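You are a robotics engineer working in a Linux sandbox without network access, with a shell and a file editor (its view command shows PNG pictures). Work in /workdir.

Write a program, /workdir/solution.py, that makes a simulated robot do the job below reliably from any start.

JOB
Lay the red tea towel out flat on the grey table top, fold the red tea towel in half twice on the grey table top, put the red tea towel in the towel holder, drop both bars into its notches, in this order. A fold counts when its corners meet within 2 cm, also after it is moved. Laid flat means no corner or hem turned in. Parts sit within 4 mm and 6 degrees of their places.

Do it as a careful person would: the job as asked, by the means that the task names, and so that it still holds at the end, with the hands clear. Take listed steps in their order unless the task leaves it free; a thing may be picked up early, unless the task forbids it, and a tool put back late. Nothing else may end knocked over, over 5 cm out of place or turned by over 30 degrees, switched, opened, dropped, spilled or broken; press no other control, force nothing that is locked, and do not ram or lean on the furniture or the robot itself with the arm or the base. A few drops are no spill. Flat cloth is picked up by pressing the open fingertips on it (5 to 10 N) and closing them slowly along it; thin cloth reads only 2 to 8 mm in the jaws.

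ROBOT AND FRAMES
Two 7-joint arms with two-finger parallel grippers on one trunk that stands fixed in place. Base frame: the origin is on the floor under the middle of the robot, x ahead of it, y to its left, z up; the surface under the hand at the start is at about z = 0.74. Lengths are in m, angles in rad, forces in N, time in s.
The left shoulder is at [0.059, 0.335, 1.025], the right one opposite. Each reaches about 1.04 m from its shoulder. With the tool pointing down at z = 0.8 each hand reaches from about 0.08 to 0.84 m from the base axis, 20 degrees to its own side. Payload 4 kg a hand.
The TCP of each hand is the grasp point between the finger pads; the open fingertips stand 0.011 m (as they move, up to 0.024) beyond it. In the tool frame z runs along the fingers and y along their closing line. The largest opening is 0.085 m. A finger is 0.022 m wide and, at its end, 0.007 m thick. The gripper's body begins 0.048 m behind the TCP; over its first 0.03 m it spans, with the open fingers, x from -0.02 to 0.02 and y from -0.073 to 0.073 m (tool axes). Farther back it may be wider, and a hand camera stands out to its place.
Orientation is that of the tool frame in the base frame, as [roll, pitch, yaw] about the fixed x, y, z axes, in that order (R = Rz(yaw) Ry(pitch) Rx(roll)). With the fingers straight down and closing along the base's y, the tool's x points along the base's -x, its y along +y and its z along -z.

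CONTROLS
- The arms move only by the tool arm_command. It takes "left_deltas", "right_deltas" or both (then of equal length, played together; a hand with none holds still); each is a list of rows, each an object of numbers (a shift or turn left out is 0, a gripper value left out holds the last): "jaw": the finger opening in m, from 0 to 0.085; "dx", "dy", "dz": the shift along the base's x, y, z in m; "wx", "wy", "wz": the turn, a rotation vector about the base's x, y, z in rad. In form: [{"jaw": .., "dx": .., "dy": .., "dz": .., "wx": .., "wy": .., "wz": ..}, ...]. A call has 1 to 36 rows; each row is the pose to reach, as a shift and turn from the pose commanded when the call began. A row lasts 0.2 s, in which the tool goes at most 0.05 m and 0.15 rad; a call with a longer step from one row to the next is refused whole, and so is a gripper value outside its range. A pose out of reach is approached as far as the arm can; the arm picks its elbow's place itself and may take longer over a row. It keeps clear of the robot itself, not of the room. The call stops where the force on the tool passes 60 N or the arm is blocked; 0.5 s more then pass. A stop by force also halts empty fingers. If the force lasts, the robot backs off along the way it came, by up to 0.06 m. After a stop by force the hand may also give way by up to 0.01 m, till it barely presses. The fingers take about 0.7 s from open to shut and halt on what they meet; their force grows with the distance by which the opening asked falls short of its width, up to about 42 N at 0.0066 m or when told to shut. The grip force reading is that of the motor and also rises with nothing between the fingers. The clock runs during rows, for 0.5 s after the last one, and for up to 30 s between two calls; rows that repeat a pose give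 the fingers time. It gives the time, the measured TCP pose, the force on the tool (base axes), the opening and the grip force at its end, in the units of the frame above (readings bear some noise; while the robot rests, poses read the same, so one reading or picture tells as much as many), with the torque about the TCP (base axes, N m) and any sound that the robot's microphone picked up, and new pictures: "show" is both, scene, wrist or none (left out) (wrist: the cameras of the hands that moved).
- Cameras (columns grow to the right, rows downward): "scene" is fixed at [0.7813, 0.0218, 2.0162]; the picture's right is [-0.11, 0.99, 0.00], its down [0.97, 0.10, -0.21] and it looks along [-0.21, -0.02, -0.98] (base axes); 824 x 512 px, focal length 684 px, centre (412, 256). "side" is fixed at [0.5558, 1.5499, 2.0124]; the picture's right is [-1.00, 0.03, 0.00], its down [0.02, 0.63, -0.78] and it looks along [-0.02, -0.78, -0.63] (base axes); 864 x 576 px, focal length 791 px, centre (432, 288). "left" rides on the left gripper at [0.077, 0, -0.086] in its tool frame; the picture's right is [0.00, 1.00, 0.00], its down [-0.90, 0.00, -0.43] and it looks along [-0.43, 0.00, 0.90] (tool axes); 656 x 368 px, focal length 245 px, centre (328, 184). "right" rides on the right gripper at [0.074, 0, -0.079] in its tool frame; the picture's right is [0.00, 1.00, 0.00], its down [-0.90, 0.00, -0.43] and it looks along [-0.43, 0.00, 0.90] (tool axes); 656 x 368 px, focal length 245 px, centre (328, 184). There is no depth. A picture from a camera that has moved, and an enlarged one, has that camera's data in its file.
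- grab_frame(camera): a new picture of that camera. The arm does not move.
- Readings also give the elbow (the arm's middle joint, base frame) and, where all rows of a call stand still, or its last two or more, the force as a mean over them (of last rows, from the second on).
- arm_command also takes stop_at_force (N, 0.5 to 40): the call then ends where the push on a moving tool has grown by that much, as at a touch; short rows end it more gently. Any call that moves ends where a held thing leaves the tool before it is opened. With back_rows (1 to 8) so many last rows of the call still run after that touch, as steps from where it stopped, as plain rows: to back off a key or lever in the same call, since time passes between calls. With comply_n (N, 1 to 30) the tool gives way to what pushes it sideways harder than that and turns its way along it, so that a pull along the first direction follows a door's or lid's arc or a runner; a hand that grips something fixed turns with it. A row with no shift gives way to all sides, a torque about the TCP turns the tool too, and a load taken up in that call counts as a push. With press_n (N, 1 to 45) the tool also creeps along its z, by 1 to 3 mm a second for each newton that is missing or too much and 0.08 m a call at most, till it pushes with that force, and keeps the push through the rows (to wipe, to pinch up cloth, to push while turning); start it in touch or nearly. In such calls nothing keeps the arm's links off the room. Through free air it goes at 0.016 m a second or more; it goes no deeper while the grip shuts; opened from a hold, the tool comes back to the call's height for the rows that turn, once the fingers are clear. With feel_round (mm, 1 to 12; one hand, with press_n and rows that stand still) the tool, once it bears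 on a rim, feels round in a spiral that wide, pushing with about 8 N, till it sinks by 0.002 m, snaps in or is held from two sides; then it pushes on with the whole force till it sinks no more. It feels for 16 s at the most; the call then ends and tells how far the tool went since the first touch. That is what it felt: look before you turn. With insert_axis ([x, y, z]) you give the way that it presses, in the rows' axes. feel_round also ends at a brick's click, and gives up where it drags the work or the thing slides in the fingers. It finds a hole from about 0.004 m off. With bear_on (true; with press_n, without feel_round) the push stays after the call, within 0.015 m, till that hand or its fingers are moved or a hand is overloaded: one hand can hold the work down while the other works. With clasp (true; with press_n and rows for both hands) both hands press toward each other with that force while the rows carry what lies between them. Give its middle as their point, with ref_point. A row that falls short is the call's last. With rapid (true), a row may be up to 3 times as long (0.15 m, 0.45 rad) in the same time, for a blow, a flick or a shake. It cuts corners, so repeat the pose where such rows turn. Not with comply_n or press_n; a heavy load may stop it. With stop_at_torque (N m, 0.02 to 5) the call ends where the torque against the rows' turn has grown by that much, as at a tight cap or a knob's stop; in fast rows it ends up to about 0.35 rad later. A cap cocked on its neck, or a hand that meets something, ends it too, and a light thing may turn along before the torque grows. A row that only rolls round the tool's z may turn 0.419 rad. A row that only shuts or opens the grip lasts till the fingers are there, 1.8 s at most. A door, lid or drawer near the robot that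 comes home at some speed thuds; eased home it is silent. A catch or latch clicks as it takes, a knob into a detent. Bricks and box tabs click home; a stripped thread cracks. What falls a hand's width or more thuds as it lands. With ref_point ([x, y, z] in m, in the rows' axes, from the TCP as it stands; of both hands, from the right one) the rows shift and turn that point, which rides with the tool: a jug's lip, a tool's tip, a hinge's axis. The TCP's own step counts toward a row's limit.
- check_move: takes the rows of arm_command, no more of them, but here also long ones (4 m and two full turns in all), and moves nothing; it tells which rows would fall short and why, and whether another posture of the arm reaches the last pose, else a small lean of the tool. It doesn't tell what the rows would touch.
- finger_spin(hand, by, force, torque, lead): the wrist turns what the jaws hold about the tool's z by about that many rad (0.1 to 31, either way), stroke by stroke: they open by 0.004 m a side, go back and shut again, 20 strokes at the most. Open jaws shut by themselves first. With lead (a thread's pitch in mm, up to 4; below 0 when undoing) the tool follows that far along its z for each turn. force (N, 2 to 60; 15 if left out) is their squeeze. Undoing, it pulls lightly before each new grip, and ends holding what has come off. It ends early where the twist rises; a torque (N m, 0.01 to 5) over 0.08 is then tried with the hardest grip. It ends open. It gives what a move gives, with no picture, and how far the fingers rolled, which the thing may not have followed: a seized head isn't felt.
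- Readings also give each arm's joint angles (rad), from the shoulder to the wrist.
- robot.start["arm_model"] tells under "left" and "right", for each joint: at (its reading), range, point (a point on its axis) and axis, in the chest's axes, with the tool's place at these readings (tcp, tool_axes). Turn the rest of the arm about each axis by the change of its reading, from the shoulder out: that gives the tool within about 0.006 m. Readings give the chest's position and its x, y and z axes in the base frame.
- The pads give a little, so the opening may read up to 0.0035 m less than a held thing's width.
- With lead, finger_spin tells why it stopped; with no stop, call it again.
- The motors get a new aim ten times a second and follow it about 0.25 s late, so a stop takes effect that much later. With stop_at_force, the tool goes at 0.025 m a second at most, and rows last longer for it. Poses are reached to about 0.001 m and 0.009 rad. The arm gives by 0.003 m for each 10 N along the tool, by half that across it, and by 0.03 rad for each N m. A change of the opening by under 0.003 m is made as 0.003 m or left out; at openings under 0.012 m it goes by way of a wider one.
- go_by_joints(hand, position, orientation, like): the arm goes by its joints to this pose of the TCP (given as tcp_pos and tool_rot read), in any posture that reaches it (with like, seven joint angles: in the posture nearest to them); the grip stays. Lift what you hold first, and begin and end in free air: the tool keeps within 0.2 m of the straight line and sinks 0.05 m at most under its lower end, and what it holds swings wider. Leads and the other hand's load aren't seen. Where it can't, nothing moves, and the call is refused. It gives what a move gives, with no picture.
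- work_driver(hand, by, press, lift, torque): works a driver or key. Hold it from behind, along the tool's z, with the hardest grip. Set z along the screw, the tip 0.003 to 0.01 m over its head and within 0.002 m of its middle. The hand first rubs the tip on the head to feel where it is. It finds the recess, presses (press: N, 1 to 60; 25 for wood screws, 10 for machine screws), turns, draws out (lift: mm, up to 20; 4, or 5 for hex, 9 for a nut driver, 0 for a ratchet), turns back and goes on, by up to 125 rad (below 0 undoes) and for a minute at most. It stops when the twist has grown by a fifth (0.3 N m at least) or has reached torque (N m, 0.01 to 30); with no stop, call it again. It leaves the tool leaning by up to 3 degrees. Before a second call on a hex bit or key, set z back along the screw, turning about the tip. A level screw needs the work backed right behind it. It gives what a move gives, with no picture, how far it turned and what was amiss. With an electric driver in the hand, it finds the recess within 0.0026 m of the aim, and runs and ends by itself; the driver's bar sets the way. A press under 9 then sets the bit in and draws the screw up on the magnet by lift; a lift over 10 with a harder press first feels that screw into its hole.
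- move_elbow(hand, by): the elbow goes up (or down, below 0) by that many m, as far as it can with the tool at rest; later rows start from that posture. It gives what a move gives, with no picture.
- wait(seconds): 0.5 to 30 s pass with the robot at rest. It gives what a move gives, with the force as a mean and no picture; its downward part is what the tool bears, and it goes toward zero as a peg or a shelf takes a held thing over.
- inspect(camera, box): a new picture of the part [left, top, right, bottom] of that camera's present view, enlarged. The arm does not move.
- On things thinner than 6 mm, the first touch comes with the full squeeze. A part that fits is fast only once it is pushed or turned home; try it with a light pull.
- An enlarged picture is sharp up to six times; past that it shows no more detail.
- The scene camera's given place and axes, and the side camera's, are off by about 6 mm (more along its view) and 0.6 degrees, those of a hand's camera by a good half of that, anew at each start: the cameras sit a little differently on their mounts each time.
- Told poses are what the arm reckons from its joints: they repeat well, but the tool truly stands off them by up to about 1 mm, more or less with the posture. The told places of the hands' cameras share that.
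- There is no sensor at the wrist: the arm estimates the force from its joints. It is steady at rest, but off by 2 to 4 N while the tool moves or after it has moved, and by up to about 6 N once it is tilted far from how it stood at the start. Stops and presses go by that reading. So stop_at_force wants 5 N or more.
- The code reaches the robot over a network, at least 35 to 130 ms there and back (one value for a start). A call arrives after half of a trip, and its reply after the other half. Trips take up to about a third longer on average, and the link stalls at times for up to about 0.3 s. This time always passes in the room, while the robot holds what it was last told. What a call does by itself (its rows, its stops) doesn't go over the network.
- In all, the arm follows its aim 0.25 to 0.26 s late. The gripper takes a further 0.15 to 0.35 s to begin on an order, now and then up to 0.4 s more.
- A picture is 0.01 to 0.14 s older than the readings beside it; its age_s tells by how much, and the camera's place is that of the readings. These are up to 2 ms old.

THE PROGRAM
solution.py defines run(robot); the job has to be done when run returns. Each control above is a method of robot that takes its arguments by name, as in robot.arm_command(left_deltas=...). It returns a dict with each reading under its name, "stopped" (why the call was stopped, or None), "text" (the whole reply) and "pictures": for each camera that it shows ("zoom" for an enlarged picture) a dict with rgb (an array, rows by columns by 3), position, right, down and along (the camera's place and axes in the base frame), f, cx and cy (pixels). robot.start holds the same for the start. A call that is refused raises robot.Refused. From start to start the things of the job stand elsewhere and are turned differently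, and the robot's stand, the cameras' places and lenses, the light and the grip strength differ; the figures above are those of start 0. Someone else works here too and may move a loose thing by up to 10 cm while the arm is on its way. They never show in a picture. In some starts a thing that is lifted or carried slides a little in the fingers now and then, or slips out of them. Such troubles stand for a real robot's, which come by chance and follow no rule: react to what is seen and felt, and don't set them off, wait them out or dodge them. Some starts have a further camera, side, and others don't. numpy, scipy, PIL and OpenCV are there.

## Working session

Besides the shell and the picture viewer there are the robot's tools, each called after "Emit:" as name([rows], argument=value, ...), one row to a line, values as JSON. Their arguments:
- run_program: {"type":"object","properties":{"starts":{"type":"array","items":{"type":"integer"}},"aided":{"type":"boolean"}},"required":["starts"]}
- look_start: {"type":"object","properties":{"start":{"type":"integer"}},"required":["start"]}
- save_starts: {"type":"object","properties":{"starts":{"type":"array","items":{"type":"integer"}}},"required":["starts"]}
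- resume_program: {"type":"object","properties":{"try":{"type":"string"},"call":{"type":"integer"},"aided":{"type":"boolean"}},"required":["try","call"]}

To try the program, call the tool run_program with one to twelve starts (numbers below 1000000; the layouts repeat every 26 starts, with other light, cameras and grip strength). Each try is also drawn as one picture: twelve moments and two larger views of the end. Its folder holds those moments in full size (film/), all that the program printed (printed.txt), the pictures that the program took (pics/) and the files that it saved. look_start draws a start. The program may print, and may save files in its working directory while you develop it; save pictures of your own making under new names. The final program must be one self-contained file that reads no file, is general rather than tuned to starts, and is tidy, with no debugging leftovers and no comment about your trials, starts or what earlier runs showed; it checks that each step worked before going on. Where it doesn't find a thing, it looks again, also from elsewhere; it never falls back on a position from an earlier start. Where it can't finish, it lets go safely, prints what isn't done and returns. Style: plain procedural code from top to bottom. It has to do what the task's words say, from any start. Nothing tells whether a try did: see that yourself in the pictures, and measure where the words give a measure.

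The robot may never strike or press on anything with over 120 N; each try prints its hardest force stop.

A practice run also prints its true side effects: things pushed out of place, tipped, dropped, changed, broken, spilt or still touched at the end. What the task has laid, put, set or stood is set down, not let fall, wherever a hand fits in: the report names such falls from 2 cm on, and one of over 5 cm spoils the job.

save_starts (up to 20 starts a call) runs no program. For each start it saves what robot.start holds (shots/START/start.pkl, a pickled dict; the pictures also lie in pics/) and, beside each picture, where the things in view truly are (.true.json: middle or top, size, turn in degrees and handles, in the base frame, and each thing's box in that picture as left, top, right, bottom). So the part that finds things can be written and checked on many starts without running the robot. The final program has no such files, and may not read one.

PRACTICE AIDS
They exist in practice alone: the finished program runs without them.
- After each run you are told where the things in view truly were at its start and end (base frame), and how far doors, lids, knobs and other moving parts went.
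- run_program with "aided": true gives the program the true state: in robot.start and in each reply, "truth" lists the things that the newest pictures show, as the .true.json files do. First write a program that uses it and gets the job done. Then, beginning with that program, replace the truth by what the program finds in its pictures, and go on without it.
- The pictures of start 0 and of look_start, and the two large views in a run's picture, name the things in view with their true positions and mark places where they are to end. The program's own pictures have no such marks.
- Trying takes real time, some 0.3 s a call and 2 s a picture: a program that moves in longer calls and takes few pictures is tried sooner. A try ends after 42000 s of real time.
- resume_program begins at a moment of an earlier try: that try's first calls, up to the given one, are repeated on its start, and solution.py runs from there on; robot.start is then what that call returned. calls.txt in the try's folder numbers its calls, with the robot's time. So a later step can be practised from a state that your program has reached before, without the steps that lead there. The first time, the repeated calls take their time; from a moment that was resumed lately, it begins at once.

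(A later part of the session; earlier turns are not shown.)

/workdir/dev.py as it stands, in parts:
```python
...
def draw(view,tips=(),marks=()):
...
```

```bash
cd /workdir; cat cloth.py
```

```text
# ---------------------------------------------------------------- handling cloth

def finger_short(jaw):
    """How far the open fingertips stay behind the place of the shut ones."""
    return 0.013 * (jaw / 0.085) ** 2.3


def level_lean(hand, xy, yaw):
    """A lean about the closing line that reaches xy, so that both fingertips meet the table together."""
    return reach_lean(hand, at(xy, 0.0), way=along(yaw), most=0.5)


def level_yaw(hand, xy, closing, **choice):
    """The yaw for a pinch along closing, turned as little as the reach asks."""
    for by in sorted(np.arange(-1.5, 1.51, 0.1), key=abs):
        yaw = pick_yaw(hand, at(xy, 0.0), along(heading(closing) + by), **choice)
        if level_lean(hand, xy, yaw) is not None:
            return yaw
    return pick_yaw(hand, at(xy, 0.0), across(xy - SHOULDER[hand][:2]), **choice)


def camera_over(xy, yaw, height, ahead=0.0):
    """The goal that puts the hand's camera over xy, or so far short of it."""
    return {"tip": at(xy + along(yaw) * (0.077 - ahead), height), "yaw": yaw, "lean": (0.0, 0.0)}


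def side_yaw(hand):
    """The yaw at which the hand's camera stands toward the other hand."""
    return math.pi - SIDE[hand] * math.pi / 2


def zone_view(pics):
    table = S["table"]
    return cloth_view(pics, np.array([table["near"] - 0.03, table["middle"] - 0.42]), np.array([table["far"], table["left"] + 0.03]))


def survey(x=None):
    """Looks at the free part of the table with both hands' cameras."""
    table = S["table"]
    x = table["front"] + 0.13 if x is None else x
    goals = {}
    for hand in HANDS:
        yaw = side_yaw(hand)
        goals[hand] = {**camera_over(np.array([x, table["middle"] + SIDE[hand] * 0.165]), yaw, 0.37, 0.09), "jaw": 0.06}
    reply = move(goals, show="wrist")
    pics = [reply["pictures"][h] for h in HANDS]
    view = zone_view(pics)
    show("survey", view, find_tips(view) if view else (), pics=pics); st("survey")
    return view


def close_look(aims):
    """Looks closely at a tip with each hand, (tip, yaw) for each, and gives the tips as seen from there."""
    reply = move({h: {**camera_over(t["point"] + 0.02 * t["inward"], yaw, 0.12, 0.03), "jaw": 0.06} for h, (t, yaw) in aims.items()}, show="wrist")
    found = {}
    for hand, (tip, _) in aims.items():
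        view = cloth_view([reply["pictures"][hand]], tip["point"] - 0.14, tip["point"] + 0.14)
        tips = find_tips(view) if view else []
        show("close" + hand[0], view, tips, pics=[reply["pictures"][hand]])
        tips = [t for t in tips if norm(t["point"] - tip["point"]) < 0.035 and t["inward"] @ tip["inward"] > 0.5]
        if tips:
            found[hand] = min(tips, key=lambda t: norm(t["point"] - tip["point"]))
        elif view is not None and np.min(np.linalg.norm(view["outline"][view["free"]] - tip["point"], axis=1), initial=1.0) < 0.012:
            found[hand] = tip
        else:
            raise Retry("the towel is not where it was")
    return found


def pinch(jobs, push=7, outer=-0.012, leans=None):
    """Presses open fingers down, the outer one so far inside the cloth's edge, and shuts them. A job is (edge, inward, depth, yaw)."""
    goals, paths = {}, {}
    for hand, (edge, inward, depth, yaw) in jobs.items():
        gap = depth - outer
        closing = across(along(yaw)) * np.sign(across(along(yaw)) @ inward)
        xy = edge + inward * depth - closing * gap / 2
        lean = reach_lean(hand, at(xy, 0.0), leans[hand] if leans else (0.0, 0.0), way=along(yaw), most=0.5)
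        lean = reach_lean(hand, at(xy, 0.0)) if lean is None else lean
        if lean is None:
            raise Retry("out of reach")
        low = 0.007 - finger_short(gap) + 0.011 * math.sin(norm(lean))
        goals[hand] = [{"tip": at(xy, 0.06), "yaw": yaw, "lean": lean, "jaw": gap}, {"tip": at(xy, 0.018)}, {"tip": at(xy, low)}]
        paths[hand] = [{"jaw": gap * k, "shift": np.r_[closing * gap * (1 - k) / 2, 0.0]} for k in [1.0] * 5 + list(np.linspace(1, 0, 8)[1:]) + [0.0]]
    move(goals, speed=0.18)
    reply = play({h: [{**S[h], "jaw": row["jaw"], "tip": S[h]["tip"] + row["shift"]} for row in path] for h, path in paths.items()}, press_n=push)
    for h in jobs: jaws(h, "shut")
    st("shut")
    check_hold(*jobs, least=0.001)


def check_hold(*hands, least=0.0005):
    for hand in hands:
        if width(hand) < least:
            raise Retry("the %s hand is empty" % hand)


def let_go(hands=HANDS, jaw=0.04):
    """Opens the hands where they are and lifts them clear."""
    move({h: [{"jaw": jaw}, {}, {}, {}, {"tip": at(S[h]["tip"], max(0.1, S[h]["tip"][2] - TOP))}] for h in hands})


def put_down():
    """Lowers whatever cloth is still held to the table, and lets go."""
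    table = S["table"]
    goals = {h: {"tip": at([table["front"] + 0.15, table["middle"] + SIDE[h] * 0.15], 0.05), "lean": (0.0, 0.0)}
             for h in HANDS if S[h]["jaw"] == 0.0 and width(h) > 0.0005 and S[h]["tip"][2] > TOP + 0.06}
    if len(goals) == 1:
        free = OTHER[next(iter(goals))]
        move({free: {"tip": at([table["front"] + 0.1, table["middle"] + SIDE[free] * 0.25], max(0.2, S[free]["tip"][2] - TOP))}})
    if goals:
        move(goals)
    let_go()


def pull_taut(most):
    """Draws the hands apart along y until the cloth pulls; gives the span."""
    span = abs(S["left"]["tip"][1] - S["right"]["tip"][1])
    if most > span:
        move({h: {"tip": S[h]["tip"] + [0.0, SIDE[h] * (most - span) / 2, 0.0]} for h in HANDS}, speed=0.025, stop_at_force=5)
    check_hold(*HANDS)
    return norm(tip_of("left") - tip_of("right"))


def pair(x, height, span, y=None, **more):
    """Goals for two hands that hold a line along y."""
    y = S["table"]["middle"] if y is None else y
    return {h: {"tip": at([x, y + SIDE[h] * span / 2], height), **more} for h in HANDS}


def together(*pairs):
    return {h: [p[h] for p in pairs] for h in HANDS}


def take_tip(hand, tip):
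    """Pinches a tip of the towel along its middle line."""
    tip = close_look({hand: (tip, level_yaw(hand, tip["point"], tip["inward"]))})[hand]
    pinch({hand: (tip["point"], tip["inward"], 0.038 if tip["clean"] else 0.042, level_yaw(hand, tip["point"], tip["inward"]))})


def take_ends(ends):
    """Pinches both ends of a hem, (tip, direction of the hem) for each hand. Gives the yaws that lay the hem along y."""
    def job(hand, tip, way):
        hem, side = sorted(tip["edges"], key=lambda e: -e @ way)
        point, inward = (tip["point"] + 0.011 * side, hem) if tip["clean"] else (tip["point"], unit(tip["inward"] + 0.5 * way))
        by = wrap(heading([0.0, -SIDE[hand]]) - heading(way))
        return (point, inward, 0.034 if tip["clean"] else 0.042, level_yaw(hand, point, inward, near=math.pi - by)), by

    tips = close_look({h: (tip, job(h, tip, way)[0][3]) for h, (tip, way) in ends.items()})
    jobs = {h: job(h, tips[h], way) for h, (_, way) in ends.items()}
    pinch({h: j for h, (j, _) in jobs.items()})
    return {h: j[3] + by for h, (j, by) in jobs.items()}


def lay_hem(yaws, toward):
    """Lets the towel hang from the taut hem and lays it down, drawing it away from the robot or toward it."""
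    front = S["table"]["front"]
    way, end = (-1.0, front + 0.005) if toward else (1.0, front + SHORT - 0.005)
    span = min(norm(S["left"]["tip"] - S["right"]["tip"]), LONG - 0.06) - 0.015
    rise = {h: {"tip": at(S[h]["tip"], 0.06)} for h in HANDS}
    hang = pair(front + 0.17, 0.39, span, lean=(0.0, 0.0))
    for hand in HANDS:
        hang[hand]["yaw"] = yaws[hand]
    move(together(rise, hang))
    span = pull_taut(LONG) - 0.005
    log("hem span", span); st("taut")
    move(pair(end - way * 0.44, 0.37, span), speed=0.18, hold=3)
    move(together(pair(end - way * 0.29, 0.3, span), pair(end - way * 0.03, 0.035, span), pair(end, 0.02, span), pair(end, 0.007, span)), speed=0.18)
    check_hold(*HANDS); st("laid")
    let_go()


def spread_by_gravity(view, tips):
    """Hangs the towel from one tip, takes the corner that hung lowest, and lays out the line between the two."""
    table = S["table"]
    front, middle = table["front"], table["middle"]
    tip = max(tips, key=lambda t: 0.3 * t["clean"] + t["plain"] - t["bulk"] + 4 * norm(t["point"] - view["middle"]) + 2 * t["point"][0])
    first = min(HANDS, key=lambda h: norm(tip["point"] - SHOULDER[h][:2]))
    second, side = OTHER[first], SIDE[first]
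    move({second: {"tip": at([front + 0.08, -side * max(-side * tip["point"][1] + 0.3, -side * middle + 0.25)], 0.3)}})
    take_tip(first, tip)
    spot = np.array([front + 0.15, middle - side * 0.13])
    outward = unit(spot - SHOULDER[first][:2])
    move({first: [{"tip": at(S[first]["tip"], 0.15), "lean": (0.0, 0.0)}, {"tip": at(spot, 0.65), "yaw": heading(outward) + math.pi, "lean": outward}],
          second: {"tip": at([front + 0.08, middle - side * 0.38], 0.3)}}, hold=2)
    check_hold(first); st("hang")
    yaw = S[second]["yaw"]
    reply = move({first: [{"tip": at(spot, 0.61)}, {"tip": at(spot + [0.0, side * 0.16], 0.54)},
                          {"tip": at(spot + [0.0, side * 0.42], 0.3), "yaw": math.pi, "lean": (0.0, 0.0)}],
                  second: [{}, {}, camera_over(spot + [0.0, side * 0.1], yaw, 0.33, 0.08)]}, show="wrist")
    check_hold(first); st("strip")
    view = zone_view([reply["pictures"][second]])
    tips = find_tips(view) if view else []
    show("strip", view, tips, pics=[reply["pictures"][second]])
    if not tips:
        raise Retry("no free end")
    take_tip(second, max(tips, key=lambda t: norm(t["point"] - S[first]["tip"][:2])))
    hang = pair(front - 0.02, 0.33, 0.4, lean=(0.0, 0.0))
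    hang[second]["yaw"] = pick_yaw(second, hang[second]["tip"], [0.0, 1.0])
    move({first: [{}, hang[first]], second: [{"tip": at(S[second]["tip"], 0.08)}, hang[second]]})
    span = pull_taut(0.6) - 0.008
    log("diagonal span", span); st("taut")
    move(together(pair(front - 0.05, 0.3, span), pair(front + 0.08, 0.23, span), pair(front + 0.28, 0.03, span), pair(front + 0.3, 0.012, span)), speed=0.2)
    check_hold(*HANDS); st("two peaks")
    let_go()


def long_hem(tips, avoid=None):
    """The two ends of a long hem that runs straight from a flat corner, as {hand: (tip, direction)}; None if there is none."""
    best = None
    for tip in tips:
        for end, run in zip(tip["ends"], tip["runs"]) if tip["clean"] else ():
            way = unit(end - tip["point"])
            others = [t for t in tips if 0.4 < (t["point"] - tip["point"]) @ way < LONG + 0.03 and abs((t["point"] - tip["point"]) @ across(way)) < 0.06]
            if others and run > 0.12:
                other = max(others, key=lambda t: (t["point"] - tip["point"]) @ way + t["clean"])
            elif run > 0.4:
                other = {"point": end, "inward": unit(tip["inward"] - 2 * way * (tip["inward"] @ way)), "edges": (-way, -way), "clean": False}
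            else:
                continue
            way = unit(other["point"] - tip["point"])
            middle = (tip["point"] + other["point"]) / 2
            score = norm(other["point"] - tip["point"]) + 0.2 * run + 0.3 * other["clean"] + (0.5 * abs(middle[0] - avoid) if avoid else 0.0)
            if abs(way[1]) > 0.45 and (best is None or score > best[0]):
                best = (score, sorted([(tip, way), (other, -way)], key=lambda e: -e[0]["point"][1]))
    return dict(zip(HANDS, best[1])) if best else None


def flat_corners(view, tips):
    """The four corners in turn if the towel lies flat at its full size, else None."""
    corners = [t for t in tips if t["clean"]]
    if len(corners) != 4 or len(tips) != 4:
        return None
    points = np.array([t["point"] for t in corners])
    sides = np.sort(np.linalg.norm(points - np.roll(points, 1, 0), axis=1))
    log("sides", sides, "area", view["area"])
    full = sides[0] > SHORT - 0.012 and sides[2] > LONG - 0.014 and view["area"] > 0.96 * LONG * SHORT
    return corners if full else None


def lay_flat():
    """Works on the towel until it lies flat with its long hems along y; gives its corners."""
    held = None
    for _ in range(P["rounds"]):
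        try:
            view = survey()
            tips = find_tips(view)
            corners = flat_corners(view, tips)
            if corners:
                return corners
            ends = long_hem(tips, held)
            if ends:
                toward = view["middle"][0] > np.mean([t["point"][0] for t, _ in ends.values()])
                log("hem", toward, [(t["point"].round(3).tolist(), t["clean"]) for t, _ in ends.values()])
                lay_hem(take_ends(ends), toward)
                held = S["left"]["tip"][0]
            else:
                held = None
                spread_by_gravity(view, tips)
        except Retry as why:
            log("again:", why)
            put_down()
    survey()
    raise Trouble("the towel does not lie flat")
```

```bash
cd /workdir; cat fold.py; cat dev.py; cat solution.py
```

```text
# ---------------------------------------------------------------- folding

def outline_box(view):
    """The rectangle that fits the outline: its middle, its long direction (to the left), its length and its breadth."""
    line = view["outline"]
    angle = math.radians(cv2.minAreaRect(line.astype(np.float32))[2])
    way = max((along(angle), across(along(angle))), key=lambda w: abs(w[1]))
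    way = way * np.sign(way[1])
    u, v = line @ way, line @ across(way)
    ends = []
    for a, b in ((u, v), (v, u)):
        inner = np.abs(b - (b.min() + b.max()) / 2) < 0.4 * np.ptp(b)
        ends.append([np.median(a[inner & (s * (a - (a.min() + a.max()) / 2) > 0)]) for s in (-1, 1)])
    return np.mean(ends[0]) * way + np.mean(ends[1]) * across(way), way, np.ptp(ends[0]), np.ptp(ends[1])


def corner_near(view, guess, ways, reach=0.1):
    """Where the two edges meet that run along ways from about guess; None if one of them is not seen."""
    line = view["outline"]
    tangent = np.roll(line, -6, 0) - np.roll(line, 6, 0)
    tangent /= np.linalg.norm(tangent, axis=1, keepdims=True) + 1e-9
    for band in (0.045, 0.015):
        edges = []
        for way in ways:
            run, off = (line - guess) @ way, (line - guess) @ across(way)
            on = view["free"] & (run > 0.012) & (run < reach) & (np.abs(off) < band) & (np.abs(tangent @ way) > 0.85)
            if on.sum() < 15:
                return None
            edges += [guess + across(way) * np.median(off[on]), way]
        guess = crossing(*edges)
    return guess


def pinch_ridge(spots, yaws, leans, gap=0.034, push=8):
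    """Presses both fingertips of each hand on the cloth and shuts them evenly, so that a ridge rises at its spot."""
    goals = {}
    for hand, xy in spots.items():
        lean = reach_lean(hand, at(xy, 0.0), leans[hand], way=along(yaws[hand]), most=0.5)
        if lean is None:
            raise Retry("out of reach")
        low = 0.008 - finger_short(gap) + 0.011 * math.sin(norm(lean))
        goals[hand] = [{"tip": at(xy, 0.06), "yaw": yaws[hand], "lean": lean, "jaw": gap}, {"tip": at(xy, 0.02)}, {"tip": at(xy, low)}]
    move(goals, speed=0.18)
    play({h: [{**S[h], "jaw": gap * k} for k in [1.0] * 6 + list(np.linspace(1, 0, 8)[1:]) + [0.0]] for h in spots}, press_n=push)
    for h in spots: jaws(h, "shut")
    st("shut")
    check_hold(*spots, least=0.001)


def draw_in(span, length, end, y=None, lean=0.0):
    """Lets the held cloth hang beyond the table's near edge and draws it in over that edge, until the hands are at x = end."""
    near = S["table"]["near"]
    legs = [pair(x, z, span, y) for x, z in ((near - 0.035, length + 0.04), (near - 0.035, max(0.08, length - 0.13)), (near + 0.04, 0.06),
                                               (near + 0.12, 0.025), (end - 0.01, 0.018), (end, 0.01))]
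    for leg in legs:
        for hand in HANDS:
            leg[hand]["lean"] = (0.0, -SIDE[hand] * lean)
    move(together(*legs[:2]), speed=0.18); st("over")
    if P["jaws"]: snap("scene", "over")
    move(together(*legs[2:]), speed=0.15)
    check_hold(*HANDS); st("laid")


def first_fold(box):
    middle, way, length, breadth = box
    spots = {h: middle + SIDE[h] * way * (length / 2 - 0.016) for h in HANDS}
    yaws = {h: pick_yaw(h, at(spots[h], 0.0), across(way), near=side_yaw(h)) for h in HANDS}
    pinch_ridge(spots, yaws, dict.fromkeys(HANDS, (0.0, 0.0)))
    span = norm(S["left"]["tip"] - S["right"]["tip"])
    hang = pair(middle[0], 0.21, span - 0.006)
    for hand in HANDS:
        hang[hand]["yaw"] = side_yaw(hand)
    move(hang, speed=0.15); st("hang")
    draw_in(span - 0.003, SHORT / 2, S["table"]["front"] + SHORT / 2 - 0.01)
    let_go(jaw=0.03)


def second_fold(box):
    middle, way, length, breadth = box
    out = -across(way)
    far = "left" if middle[1] > 0 else "right"
    near = OTHER[far]
    spots = {far: middle + out * (breadth / 2 - 0.018), near: middle - out * (breadth / 2 - 0.024)}
    yaws = {h: pick_yaw(h, at(spots[h], 0.0), way, near=math.pi) for h in HANDS}
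    leans = {far: -out * P["leanf"], near: out * P["leann"]}
    move({far: {"tip": at(spots[far], 0.12), "yaw": yaws[far], "lean": leans[far]},
          near: {"tip": at(spots[near] - SIDE[far] * way * 0.12, 0.12), "yaw": yaws[near], "lean": leans[near]}})
    pinch_ridge(spots, yaws, leans, gap=P["gap2"])
    if P["jaws"]: snap("scene", "pinch")
    span = norm(S["left"]["tip"] - S["right"]["tip"]) - 0.003
    centre = (S["left"]["tip"] + S["right"]["tip"])[:2] / 2
    y = max(0.0, S["table"]["middle"] - 0.2) if centre[1] > 0 else min(0.0, S["table"]["middle"] + 0.18)
    by = SIDE[far] * math.pi / 2 - heading(out)
    goals = {h: [] for h in HANDS}
    for part in np.linspace(0.0, 1.0, 5):
        line = along(heading(out) + by * part)
        for hand, sign in ((far, 1.0), (near, -1.0)):
            xy = centre + part * (np.array([S["table"]["near"] + 0.08, y]) - centre) + sign * line * span / 2
            goals[hand].append({"tip": at(xy, 0.3), "yaw": yaws[hand] + by * part, "lean": -sign * line * (norm(leans[hand]) * (1 - part) + 0.2 * part)})
    move(goals, speed=0.15); st("hang")
    if P["jaws"]: snap("scene", "hang")
    draw_in(span, LONG / 2, S["table"]["near"] + LONG / 2 + 0.01, y, 0.2)
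    let_go(jaw=0.03)


def line_goals(xy, height, course, span, lean=0.2):
    """Goals for two hands that hold a short edge across the course on which they go."""
    left = across(along(course))
    return {h: {"tip": at(xy + SIDE[h] * left * span / 2, height), "lean": -SIDE[h] * left * lean, "yaw": S[h]["yaw"] + course} for h in HANDS}


def draw_round(span, y):
    near = S["table"]["near"]
    move(together(*(line_goals(np.array([near - 0.035, y]), z, 0.0, span) for z in (0.29, 0.17))), speed=0.18); st("over")
    radius = 0.165
    legs = [line_goals(np.array([near + 0.04, y]), 0.14, 0.0, span)]
    for course in np.linspace(0.0, -math.pi / 2, 7):
        legs.append(line_goals(np.array([near + 0.12, y - radius]) + radius * across(along(course)), P["turnh"], course, span))
    for s, z in ((0.06, 0.07), (0.13, 0.02), (0.15, 0.011)):
        legs.append(line_goals(np.array([near + 0.12 + radius, y - radius - s]), z, -math.pi / 2, span))
    move(together(*legs[:8]), speed=0.13); st("turned"); snap("scene", "turned")
    move(together(*legs[8:]), speed=0.13); st("laid")
import time, pickle, os, re
T0=time.time()
START=int(re.search(r'start(\d+)',os.getcwd()).group(1)) if 'start' in os.getcwd() else -1
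def log(*a):
    with open('log.txt','a') as f: print(*[np.round(x,3).tolist() if isinstance(x,np.ndarray) else round(x,4) if isinstance(x,float) else x for x in a],file=f)
def begin(robot):
    S['robot']=robot; note(robot.start)
    for h in HANDS: read_hand(h)
    S['cams']=dict(robot.start.get('pictures') or {})
def cam(name):
    if name not in S['cams']:
        S['cams'][name]=note(S['robot'].grab_frame(camera=name))['pictures'][name]
    return S['cams'][name]
def thing(name,key=None):
    return [t for t in S['truth'] if t['name']==name and (key is None or key in t)]
def tc(): return np.array(thing('red tea towel')[0]['own_corners'])
def st(tag):
    n=S['now']; t=thing('red tea towel') if 'truth' in S else None
    log(f"[{tag}] t={n['time_s']} real={time.time()-T0:.0f}", *(f"{h[0]}:{np.round(tip_of(h),3).tolist()} y{math.degrees(S[h]['yaw']):.0f} w={n[h+'_width']} F={n[h+'_contact_force']}" for h in HANDS))
    if t and tag[0]!='_': log('      ',t[0]['own_corners'],t[0]['lies_open'],t[0]['top_z'], {k:v for k,v in t[0].items() if k not in ('name','centre','corners','top_z','own_corners','lies_open','box')} or '')
NS=[0]
def keep(tag,rgb):
    NS[0]+=1; cv2.imwrite(f'v{NS[0]:02d}_{tag}.jpg',np.clip(rgb,0,255).astype(np.uint8)[...,::-1],[cv2.IMWRITE_JPEG_QUALITY,90])
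def zoom(name,c,r,tag=None):
    if name=='side' and 'side' not in S['cams']: name='scene'
    pic=cam(name); u=project(pic,c); k=pic['f']*r/((np.array(c)-pic['position'])@pic['along']); h,w=pic['rgb'].shape[:2]
    b=[max(0,u[0]-k*w/h),max(0,u[1]-k),min(w,u[0]+k*w/h),min(h,u[1]+k)]
    try: p=note(S['robot'].inspect(camera=name,box=[int(x) for x in b]))['pictures']['zoom']
    except Exception as e: log('zoom failed',e); return None
    if tag: keep(tag,p['rgb'])
    return p
def snap(name,tag=None):
    p=note(S['robot'].grab_frame(camera=name))['pictures'][name]
    if tag: keep(tag,p['rgb'])
    return p
def draw(view,tips=(),marks=()):
    im=np.ascontiguousarray(np.clip(view['rgb'],0,255).astype(np.uint8)); im[~view['known']]//=3
    P=lambda p:tuple(int(round(x)) for x in ((np.asarray(p)[:2]-view['low'])/view['cell'])[::-1])
    for p,f in zip(view['outline'][::2],view['free'][::2]): cv2.circle(im,P(p),0,(0,255,0) if f else (255,0,255))
    for t in tips:
        for e in t['edges']: cv2.line(im,P(t['point']),P(t['point']+0.03*e),(0,0,255),1)
        cv2.putText(im,f"{math.degrees(t['angle']):.0f} b{t['blunt']*1000:.0f} w{t['weave']:.1f} {t['runs'][0]*100:.0f}/{t['runs'][1]*100:.0f}",(min(P(t['point'])[0],im.shape[1]-140),P(t['point'])[1]),0,0.45,(0,255,255) if t['clean'] else (255,255,0),1)
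    for m in marks: cv2.circle(im,P(m),4,(0,255,255),1)
    return im
def show(tag,view,tips=(),marks=(),pics=None):
    if view is None: log('no view',tag); return
    if 'truth' in S and thing('red tea towel'): marks=list(marks)+list(tc())
    keep(tag,draw(view,tips,marks))
    if pics: pickle.dump((pics,S.get('truth')),open(f'v{NS[0]:02d}_{tag}.pkl','wb'))
def jaws(h,tag):
    if not P.get('jaws'): return
    p=note(S['robot'].inspect(camera=h,box=[228,150,428,262]))['pictures']['zoom']; keep(tag+h[0],p['rgb'])
P=dict(gap2=0.04,inset1=0.014,short1=0.024,leanf=0.15,leann=0.3,inset2=0.025,depth2=0.042,outer2=0.008,short2=0.034,hem=0.034,over1=0.0,land1=0.012,open1=0.04,sweep1=0.0,side=0.035,over2=0.0,push2=8,land2=0.018,open2=0.05,sweep2=0.0,jaws=0,rounds=4)
def set_table(tb):
    near=tb[0]-0.345
    S['table']=dict(near=near,far=tb[0]+0.345,left=tb[1]+0.499,middle=tb[1]+0.183,front=max(near+0.035,0.37))
def gaps():
    c=tc(); return np.round([norm(c[i]-c[j]) for i,j in ((0,1),(3,2),(0,3),(1,2),(0,2),(1,3))],3)
for f in ('core','cloth','fold','dev'): exec(open(f'/workdir/{f}.py').read())
def run(robot):
    begin(robot); set_table([0.778,0.026]); P['jaws']=1; P['turnh']=0.13
    for h in HANDS: S[h]['jaw']=0.0
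    draw_round(0.121,0.27)
    let_go(jaw=0.03)
    move({'left':{'tip':at([0.5,0.35],0.25),'lean':(0,0)},'right':{'tip':at([0.5,-0.2],0.2),'lean':(0,0)}}); zoom('scene',[0.72,0.08,0.74],0.2,'end'); st('end'); log(gaps())
```

```bash
cd /workdir; ls runs/017_start18 runs/018_start18; cat runs/017_start18/log.txt | cut -c1-260 | tail -22; cat runs/018_start18/log.txt | cut -c1-260; cat tools/mont.py
```

```text
runs/017_start18:
calls.txt
film
film.png
log.txt
pics
printed.txt
solution.py
v01_shutl.jpg
v02_shutr.jpg
v03_pinch.jpg
v04_hang.jpg
v05_over.jpg
v06_end.jpg
v07_end.jpg

runs/018_start18:
calls.txt
film
film.png
holder.pkl
log.txt
pics
printed.txt
solution.py
v01_holder.jpg
v02_shutr.jpg
v03_hang.jpg
v04_hang.jpg
v05_rim.jpg
v06_rim.jpg
v07_end.jpg
[shut] t=189.5 real=234 l:[0.622, 0.204, 0.743] y180 w=0.0048 F=[-0.4, -1.4, 8.1] r:[0.498, 0.207, 0.745] y180 w=0.0061 F=[-1.4, 1.0, 7.8]
       [[0.478, -0.024, 0.753], [0.47, -0.014, 0.753], [0.476, 0.437, 0.741], [0.48, 0.425, 0.76]] 0.47 0.763 
[hang] t=196.8 real=322 l:[0.511, 0.069, 1.034] y270 w=0.0031 F=[1.8, -1.1, 1.4] r:[0.512, -0.054, 1.033] y270 w=0.0027 F=[-1.1, 2.8, 0.2]
       [[0.525, -0.087, 0.807], [0.508, -0.074, 0.8], [0.509, -0.079, 0.799], [0.482, -0.079, 0.811]] 0.05 1.05 
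[over] t=199.3 real=350 l:[0.398, 0.07, 0.859] y270 w=0.0031 F=[1.0, -0.5, 0.5] r:[0.398, -0.051, 0.86] y270 w=0.0027 F=[0.6, 0.6, -0.4]
       [[0.413, -0.091, 0.634], [0.4, -0.077, 0.627], [0.401, -0.082, 0.627], [0.371, -0.081, 0.639]] 0.05 0.877 
[laid] t=202.7 real=389 l:[0.694, 0.069, 0.752] y270 w=0.0037 F=[1.8, -0.3, 2.8] r:[0.693, -0.051, 0.753] y270 w=0.0027 F=[-2.6, 0.3, 4.8]
       [[0.477, -0.084, 0.741], [0.469, -0.072, 0.741], [0.464, -0.084, 0.741], [0.474, -0.083, 0.763]] 0.25 0.771 
[end] t=210.0 real=414 l:[0.5, 0.349, 1.04] y270 w=0.0303 F=[-0.4, 0.2, 0.4] r:[0.56, -0.03, 0.94] y270 w=0.0299 F=[-0.2, -0.1, 1.0]
       [[0.478, -0.084, 0.741], [0.469, -0.073, 0.741], [0.464, -0.084, 0.741], [0.474, -0.083, 0.763]] 0.26 0.763 
[0.014, 0.024, 0.022, 0.012, 0.014, 0.025]
[shut] t=222.0 real=264 l:[0.45, 0.3, 0.941] y90 w=0.0303 F=[0.6, -1.1, 0.0] r:[0.668, 0.002, 0.745] y270 w=0.0088 F=[3.5, -0.4, 6.9]
       [[0.474, -0.083, 0.741], [0.465, -0.072, 0.741], [0.46, -0.083, 0.741], [0.47, -0.082, 0.763]] 0.24 0.771 
[hang] t=227.5 real=300 l:[0.45, 0.3, 0.941] y90 w=0.0303 F=[0.3, -1.6, 0.4] r:[0.716, -0.053, 0.994] y180 w=0.0031 F=[-0.8, 0.7, 0.7]
       [[0.639, -0.04, 0.754], [0.656, -0.027, 0.751], [0.66, -0.024, 0.748], [0.682, -0.001, 0.778]] 0.06 1.01 
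[rim] t=230.6 real=324 l:[0.451, 0.3, 0.941] y90 w=0.0303 F=[0.3, -1.7, 0.5] r:[0.718, -0.182, 0.899] y180 w=0.0031 F=[-0.3, 1.0, 0.7]
       [[0.634, -0.096, 0.741], [0.656, -0.066, 0.741], [0.653, -0.054, 0.741], [0.665, -0.055, 0.759]] 0.16 0.916 
[in] t=234.4 real=354 l:[0.45, 0.3, 0.941] y90 w=0.0303 F=[0.2, -1.4, 0.6] r:[0.717, -0.379, 0.763] y180 w=0.0031 F=[-0.7, 2.0, 0.2]
       [[0.631, -0.149, 0.751], [0.643, -0.146, 0.753], [0.649, -0.144, 0.76], [0.658, -0.166, 0.771]] 0.26 0.779 
[end] t=238.8 real=368 l:[0.451, 0.3, 0.941] y90 w=0.0303 F=[1.1, -0.8, -1.1] r:[0.45, -0.3, 0.99] y180 w=0.0299 F=[-1.1, 0.3, -1.2]
       [[0.631, -0.149, 0.751], [0.643, -0.146, 0.753], [0.649, -0.144, 0.76], [0.658, -0.166, 0.771]] 0.26 0.777 
[0.013, 0.026, 0.038, 0.009, 0.021, 0.031] [{'name': 'towel holder', 'top': [0.718, -0.274, 0.748], 'size': [0.316, 0.236], 'yaw': -90.0}, {'name': 'towel holder', 'centre': [0.718, -0.274, 0.77], 'size': [0.332, 0.252, 0.06], 'yaw': -90.0, 'tilt': 0, 'foot_to
import sys
from PIL import Image, ImageDraw
out, cols, w = sys.argv[1], int(sys.argv[2]), int(sys.argv[3])
ims=[]
for f in sys.argv[4:]:
    im=Image.open(f).convert('RGB'); im=im.resize((w,int(im.height*w/im.width)),Image.LANCZOS)
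    ImageDraw.Draw(im).text((3,3),'/'.join(f.split('/')[-3:]),fill=(255,255,0)); ims.append(im)
rows=[ims[i:i+cols] for i in range(0,len(ims),cols)]
W=Image.new('RGB',(w*cols,sum(max(i.height for i in r) for r in rows))); y=0
for r in rows:
    for k,i in enumerate(r): W.paste(i,(k*w,y))
    y+=max(i.height for i in r)
W.save(out)
```

```bash
cd /workdir; python3 tools/mont.py /tmp/m.jpg 3 620 runs/017_start18/v06_end.jpg runs/017_start18/v07_end.jpg runs/018_start18/v01_holder.jpg runs/018_start18/v02_shutr.jpg runs/018_start18/v03_hang.jpg runs/018_start18/v04_hang.jpg runs/018_start18/v05_rim.jpg runs/018_start18/v06_rim.jpg runs/018_start18/v07_end.jpg; cat runs/018_start18/solution.py
```

```text
for f in ('core','cloth','fold','dev'): exec(open(f'/workdir/{f}.py').read())
def run(robot):
    begin(robot); set_table([0.778,0.026]); P['jaws']=1
    for h in HANDS: S[h]['jaw']=0.03
    hx,hy=0.718,-0.274
    r=move({'left':{'tip':at([0.45,0.3],0.2),'yaw':math.pi/2},'right':{'tip':at([0.62,-0.27],0.2),'yaw':math.pi,'jaw':0.085}},show='wrist'); keep('holder',r['pictures']['right']['rgb']); pickle.dump((r['pictures'],S['truth']),open('holder.pkl','wb'))
    pinch({'right':(np.array([0.706,0.0]),np.array([-1.,0]),0.04,1.5*math.pi)})
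    wall=hy+0.162
    move({'right':[{'tip':at([0.66,0],0.1)},{'tip':at([0.62,0],0.26)},{'tip':at([hx,wall+0.06],0.26),'yaw':math.pi}]},speed=0.15,hold=2); snap('left','hang'); st('hang'); zoom('scene',[hx,wall,0.8],0.2,'hang')
    move({'right':[{'tip':at([hx,wall+0.04],0.24)},{'tip':at([hx,wall-0.04],0.22)},{'tip':at([hx,wall-0.07],0.16)}]},speed=0.1); snap('right','rim'); st('rim'); zoom('scene',[hx,wall,0.8],0.2,'rim')
    move({'right':[{'tip':at([hx,wall-0.1],0.11)},{'tip':at([hx,wall-0.15],0.06)},{'tip':at([hx,wall-0.21],0.035)},{'tip':at([hx,hy-0.105],0.022)}]},speed=0.1); st('in')
    let_go(['right'],0.03)
    move({'right':{'tip':at([0.45,-0.3],0.25)}}); snap('scene'); zoom('scene',[hx,hy,0.75],0.2,'end'); st('end'); log(gaps(),thing('towel holder'))
```

View /tmp/m.jpg

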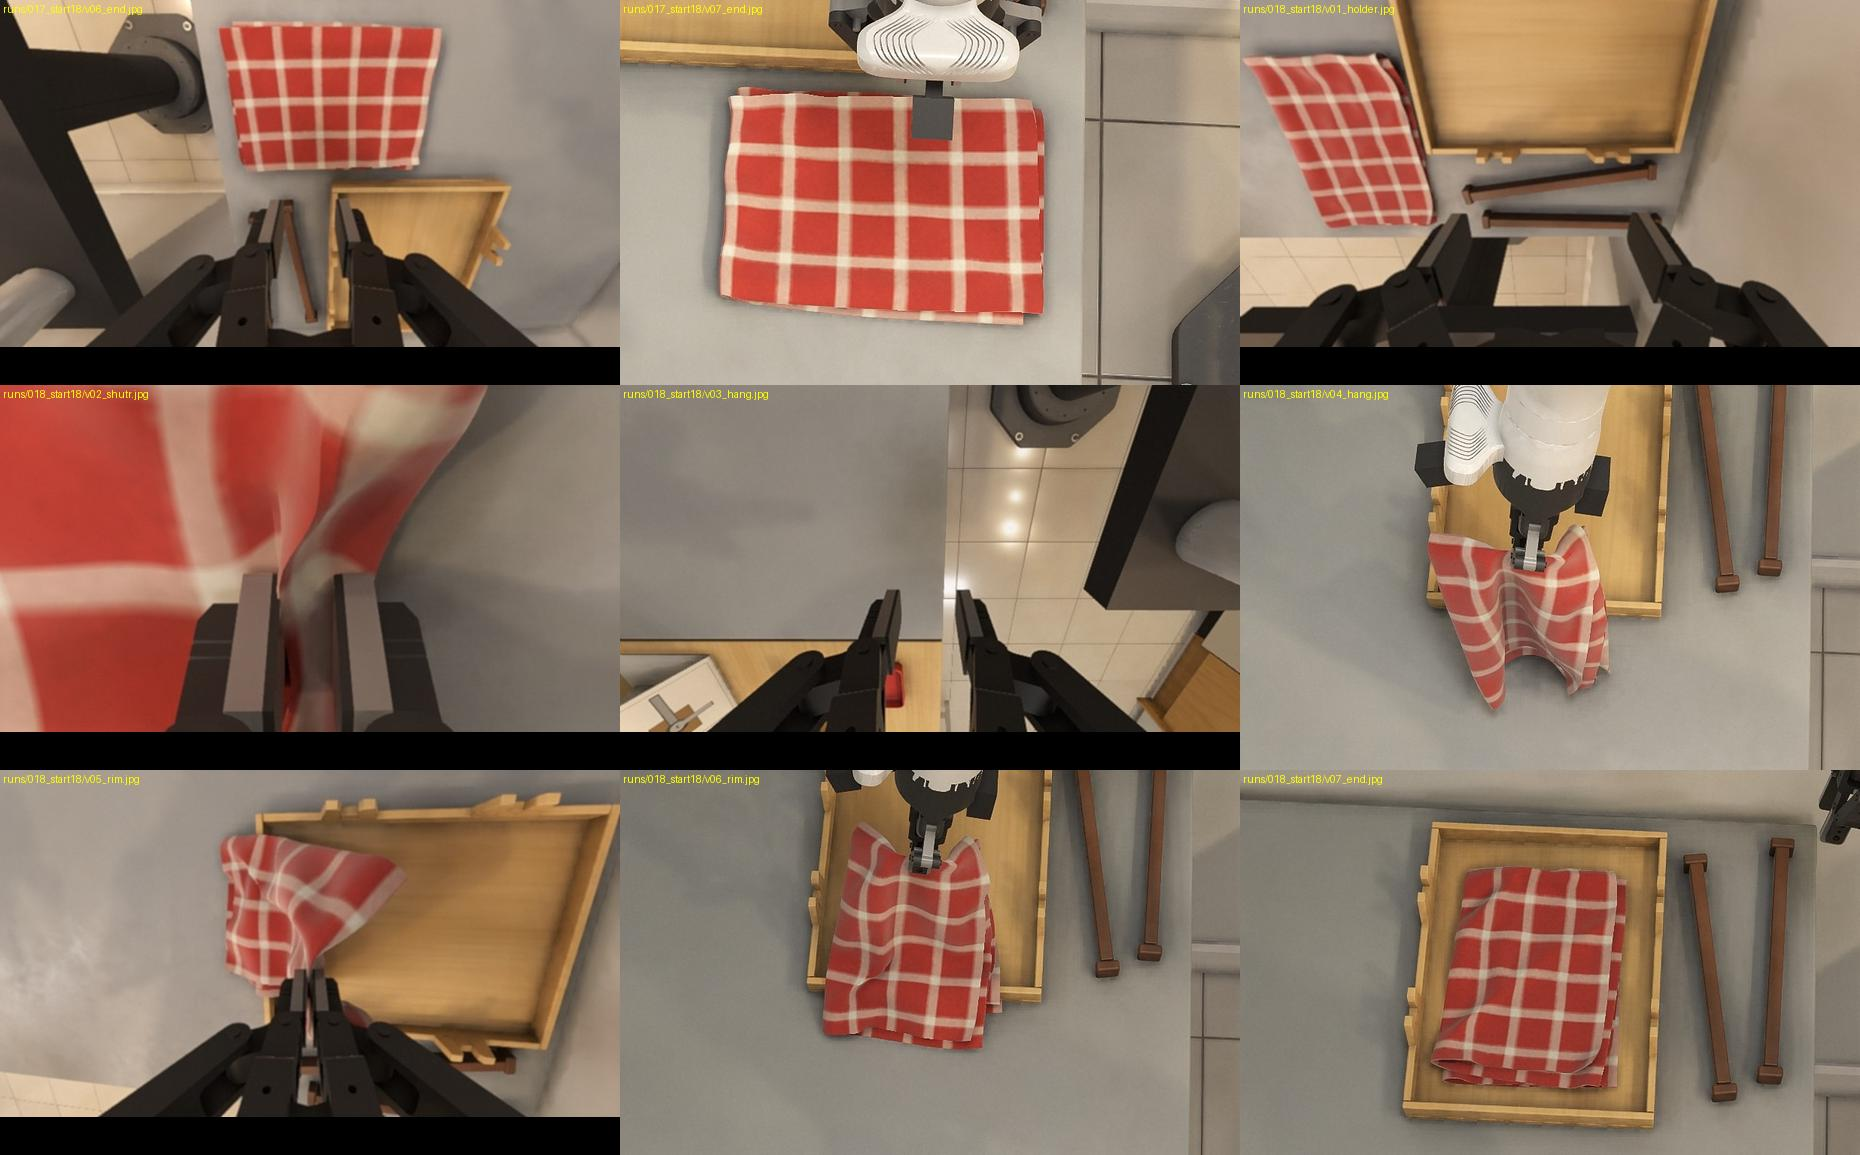

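```bash
cd /workdir; ls runs/012_start0 runs/012_start3; python3 tools/mont.py /tmp/m.jpg 5 390 $(for s in 0 3 4 7 9 18; do ls runs/012_start$s/v*_survey.jpg | head -5; done)
```

```text
runs/012_start0:
calls.txt
film
film.png
log.txt
pics
printed.txt
solution.py
v01_survey.jpg
v01_survey.pkl
v02_closel.jpg
v02_closel.pkl
v03_strip.jpg
v03_strip.pkl
v04_closer.jpg
v04_closer.pkl
v05_survey.jpg
v05_survey.pkl
v06_closel.jpg
v06_closel.pkl
v07_strip.jpg
v07_strip.pkl
v08_closer.jpg
v08_closer.pkl
v09_survey.jpg
v09_survey.pkl
v10_closer.jpg
v10_closer.pkl
v11_strip.jpg
v11_strip.pkl
v12_closel.jpg
v12_closel.pkl
v13_survey.jpg
v13_survey.pkl
v14_closel.jpg
v14_closel.pkl
v15_closer.jpg
v15_closer.pkl
v16_survey.jpg
v16_survey.pkl

runs/012_start3:
calls.txt
film
film.png
log.txt
pics
printed.txt
solution.py
v01_survey.jpg
v01_survey.pkl
v02_closer.jpg
v02_closer.pkl
v03_strip.jpg
v03_strip.pkl
v04_closel.jpg
v04_closel.pkl
v05_survey.jpg
v05_survey.pkl
v06_closer.jpg
v06_closer.pkl
v07_strip.jpg
v07_strip.pkl
v08_closel.jpg
v08_closel.pkl
v09_survey.jpg
v09_survey.pkl
v10_closer.jpg
v10_closer.pkl
v11_strip.jpg
v11_strip.pkl
v12_closel.jpg
v12_closel.pkl
v13_survey.jpg
v13_survey.pkl
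v14_closel.jpg
v14_closel.pkl
v15_strip.jpg
v15_strip.pkl
v16_closer.jpg
v16_closer.pkl
v17_survey.jpg
v17_survey.pkl
```

View /tmp/m.jpg

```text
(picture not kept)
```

```bash
cd /workdir; python3 tools/mont.py /tmp/m.jpg 6 320 $(for s in 0 3 4 7 9 18; do ls runs/012_start$s/v*_close?.jpg runs/012_start$s/v*_strip.jpg | sort | head -6; done); for s in 0 3 4 7 9 18; do echo == $s; grep -E "span|again|hem" runs/012_start$s/log.txt | cut -c1-120; done
```

```text
== 0
diagonal span 0.5438
diagonal span 0.5688
diagonal span 0.5539
hem True [([0.442, 0.292], np.True_), ([0.715, -0.079], False)]
hem span 0.4112
== 3
again: the left hand is empty
diagonal span 0.4675
diagonal span 0.577
diagonal span 0.5277
== 4
diagonal span 0.5046
again: the right hand is empty
diagonal span 0.5795
diagonal span 0.5822
diagonal span 0.5903
== 7
diagonal span 0.5526
hem True [([0.453, 0.106], np.True_), ([0.69, -0.31], False)]
hem span 0.4337
diagonal span 0.5662
hem True [([0.449, 0.091], np.True_), ([0.724, -0.277], False)]
hem span 0.4134
== 9
diagonal span 0.4278
again: stopped in row 5 (right hand): the held thing left the tool; the commanded pose is now the measured one
diagonal span 0.4278
diagonal span 0.4038
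== 18
again: the right hand is empty
diagonal span 0.5547
hem True [([0.801, 0.511], False), ([0.509, 0.088], np.True_)]
hem span 0.4363
hem True [([0.451, 0.452], np.True_), ([0.442, -0.026], False)]
hem span 0.4303
```

View /tmp/m.jpg

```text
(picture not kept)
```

```bash
cd /workdir; cat runs/014_start18/solution.py; cut -c1-240 runs/014_start18/log.txt; python3 - <<'E'
import pickle,numpy as np,glob
for s in range(20):
    d=pickle.load(open(f'shots/{s}/start.pkl','rb'))
    p=d['pictures']['scene']
    print(s,list(d['pictures']),np.round(p['position'],2),np.round(p['along'],2),round(p['f']),p['rgb'].shape, d['left_tcp_pos'],d['right_tcp_pos'])
E
```

```text
for f in ('core','cloth','dev'): exec(open(f'/workdir/{f}.py').read())
def run(robot):
    begin(robot); set_table([0.778,0.026]); 
    for h in HANDS: S[h]['jaw']=0.0
    front=S['table']['front']; near=S['table']['near']; span=0.45
    move(together(pair(near-0.04,0.38,span),pair(near-0.04,0.2,span)),speed=0.18); snap('scene','over'); st('over')
    move(together(pair(near+0.04,0.07,span),pair(near+0.15,0.03,span),pair(front+0.33,0.015,span),pair(front+0.335,0.007,span)),speed=0.15); snap('scene','laid'); st('laid')
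    let_go()
    survey()
[over] t=137.5 real=97 l:[0.393, 0.434, 0.94] y89 w=0.0027 F=[0.7, -1.1, -1.7] r:[0.394, -0.017, 0.94] y269 w=0.0027 F=[-1.4, 1.2, 0.6]
       [[0.384, -0.044, 0.614], [0.388, -0.034, 0.948], [0.392, 0.449, 0.939], [0.367, 0.434, 0.625]] 0.08 0.953 
[laid] t=142.1 real=125 l:[0.803, 0.434, 0.747] y89 w=0.0027 F=[0.8, 1.4, 0.9] r:[0.803, -0.015, 0.749] y269 w=0.0027 F=[-2.2, 2.6, 2.0]
       [[0.478, -0.042, 0.742], [0.797, -0.032, 0.757], [0.803, 0.45, 0.746], [0.485, 0.444, 0.757]] 0.92 0.763 
[survey] t=147.0 real=140 l:[0.598, 0.36, 1.11] y90 w=0.0595 F=[2.1, -0.2, 1.3] r:[0.598, 0.057, 1.111] y270 w=0.0598 F=[-1.6, 1.6, -0.9]
       [[0.478, -0.042, 0.742], [0.818, -0.031, 0.752], [0.815, 0.449, 0.755], [0.485, 0.444, 0.757]] 0.97 0.757 
0 ['scene', 'right', 'left', 'side'] [0.78 0.02 2.02] [-0.21 -0.02 -0.98] 684 (512, 824, 3) [0.4327, 0.1556, 1.0969] [0.4749, -0.2624, 1.0245]
1 ['scene', 'right', 'left', 'side'] [ 0.76 -0.35  2.04] [-0.27 -0.13 -0.96] 654 (512, 824, 3) [0.3746, -0.0308, 1.0478] [0.2072, -0.782, 1.024]
2 ['scene', 'right', 'left', 'side'] [ 0.82 -0.33  2.02] [-0.18 -0.05 -0.98] 703 (512, 824, 3) [0.5434, -0.0093, 1.0768] [0.4342, -0.5398, 1.1103]
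3 ['scene', 'right', 'left', 'side'] [ 0.8  -0.69  1.99] [-0.2   0.14 -0.97] 388 (512, 824, 3) [0.3747, -0.0303, 1.1081] [0.4938, -0.5673, 1.0186]
4 ['scene', 'right', 'left', 'side'] [ 0.41 -0.77  1.95] [ 0.09  0.3  -0.95] 562 (512, 824, 3) [0.3763, -0.0111, 1.0945] [0.4535, -0.6005, 1.0436]
5 ['scene', 'right', 'left', 'side'] [0.73 0.4  1.98] [-0.14 -0.3  -0.94] 655 (512, 824, 3) [0.4438, 0.1197, 1.0795] [0.4235, -0.1788, 1.0683]
6 ['scene', 'right', 'left', 'side'] [0.84 0.08 2.04] [-0.16 -0.11 -0.98] 700 (512, 824, 3) [0.5174, 0.1637, 1.0359] [0.5053, -0.1981, 1.0504]
7 ['scene', 'right', 'left', 'side'] [ 0.18 -0.05  1.99] [ 0.23 -0.08 -0.97] 508 (512, 824, 3) [0.5437, 0.0102, 1.0862] [0.4535, -0.5585, 1.0559]
8 ['scene', 'right', 'left', 'side'] [0.67 0.05 2.01] [-0.2  -0.22 -0.96] 662 (512, 824, 3) [0.3761, 0.0128, 1.0102] [0.4371, -0.6058, 1.0469]
9 ['scene', 'right', 'left', 'side'] [0.78 0.1  1.96] [-0.15 -0.34 -0.93] 649 (512, 824, 3) [0.3741, -0.0415, 1.0893] [0.4304, -0.4564, 1.0716]
10 ['scene', 'right', 'left', 'side'] [ 0.48 -0.17  2.02] [ 0.11  0.08 -0.99] 674 (512, 824, 3) [0.5138, 0.1769, 1.0414] [0.512, -0.3361, 1.0367]
11 ['scene', 'right', 'left', 'side'] [0.76 0.04 1.97] [-0.18 -0.3  -0.94] 686 (512, 824, 3) [0.4538, -0.0737, 1.0983] [0.4744, -0.5266, 1.0764]
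12 ['scene', 'right', 'left', 'side'] [0.89 0.52 2.29] [-0.2  -0.34 -0.92] 703 (512, 824, 3) [0.5092, 0.1902, 1.0263] [0.4867, -0.2425, 1.0043]
13 ['scene', 'right', 'left', 'side'] [ 0.76 -0.38  1.97] [-0.19  0.2  -0.96] 395 (512, 824, 3) [0.5289, 0.1256, 1.0056] [0.4057, -0.216, 1.0913]
14 ['scene', 'right', 'left', 'side'] [0.6 0.3 2. ] [-0.02 -0.23 -0.97] 534 (512, 824, 3) [0.5277, 0.1286, 1.0325] [0.4591, -0.2902, 1.0267]
15 ['scene', 'right', 'left', 'side'] [0.68 0.31 1.98] [-0.11 -0.3  -0.95] 617 (512, 824, 3) [0.4561, 0.0619, 1.1102] [0.4549, -0.2969, 1.1065]
16 ['scene', 'right', 'left', 'side'] [0.73 0.38 1.99] [-0.13 -0.28 -0.95] 664 (512, 824, 3) [0.4302, 0.1618, 1.0578] [0.4122, -0.2042, 1.0926]
17 ['scene', 'right', 'left', 'side'] [ 0.71 -0.24  2.03] [-0.18 -0.06 -0.98] 703 (512, 824, 3) [0.3755, -0.008, 1.0928] [0.3366, -0.4744, 1.0085]
18 ['scene', 'right', 'left', 'side'] [0.59 0.41 1.98] [ 0.01 -0.27 -0.96] 507 (512, 824, 3) [0.5052, 0.1984, 1.0547] [0.4146, -0.1988, 1.1068]
19 ['scene', 'right', 'left', 'side'] [0.91 0.36 1.95] [-0.28 -0.33 -0.9 ] 700 (512, 824, 3) [0.4196, 0.1884, 1.0718] [0.427, -0.1711, 1.0684]
```

```bash
cd /workdir; cat > tools/viewpkl.py <<'E'
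import sys,pickle,os
for f in ('core','cloth','dev'): exec(open(f'/workdir/{f}.py').read())
def load(path,low=None,high=None):
    pics,truth=pickle.load(open(path,'rb')); S['truth']=truth
    c=tc()[:,:2]
    low=c.min(0)-0.08 if low is None else low; high=c.max(0)+0.08 if high is None else high
    return cloth_view(pics,low,high),pics
if __name__=='__main__':
    ims=[]
    for p in sys.argv[2:]:
        v,_=load(p); t=find_tips(v); im=draw(v,t,tc()); 
        k=int(sys.argv[1]); out=np.zeros((470,760,3),np.uint8); out[:min(470,im.shape[0]),:min(760,im.shape[1])]=im[:470,:760]; ims.append(out)
    while len(ims)%k: ims.append(ims[0]*0)
    cv2.imwrite('/tmp/m.jpg',np.vstack([np.hstack(ims[i:i+k]) for i in range(0,len(ims),k)])[...,::-1])
E
python3 tools/viewpkl.py 2 runs/012_start0/v05_survey.pkl runs/012_start7/v05_survey.pkl runs/012_start18/v12_survey.pkl runs/014_start18/v*survey.pkl runs/012_start4/v13_survey.pkl runs/012_start3/v13_survey.pkl
```

```text
(no output)
```

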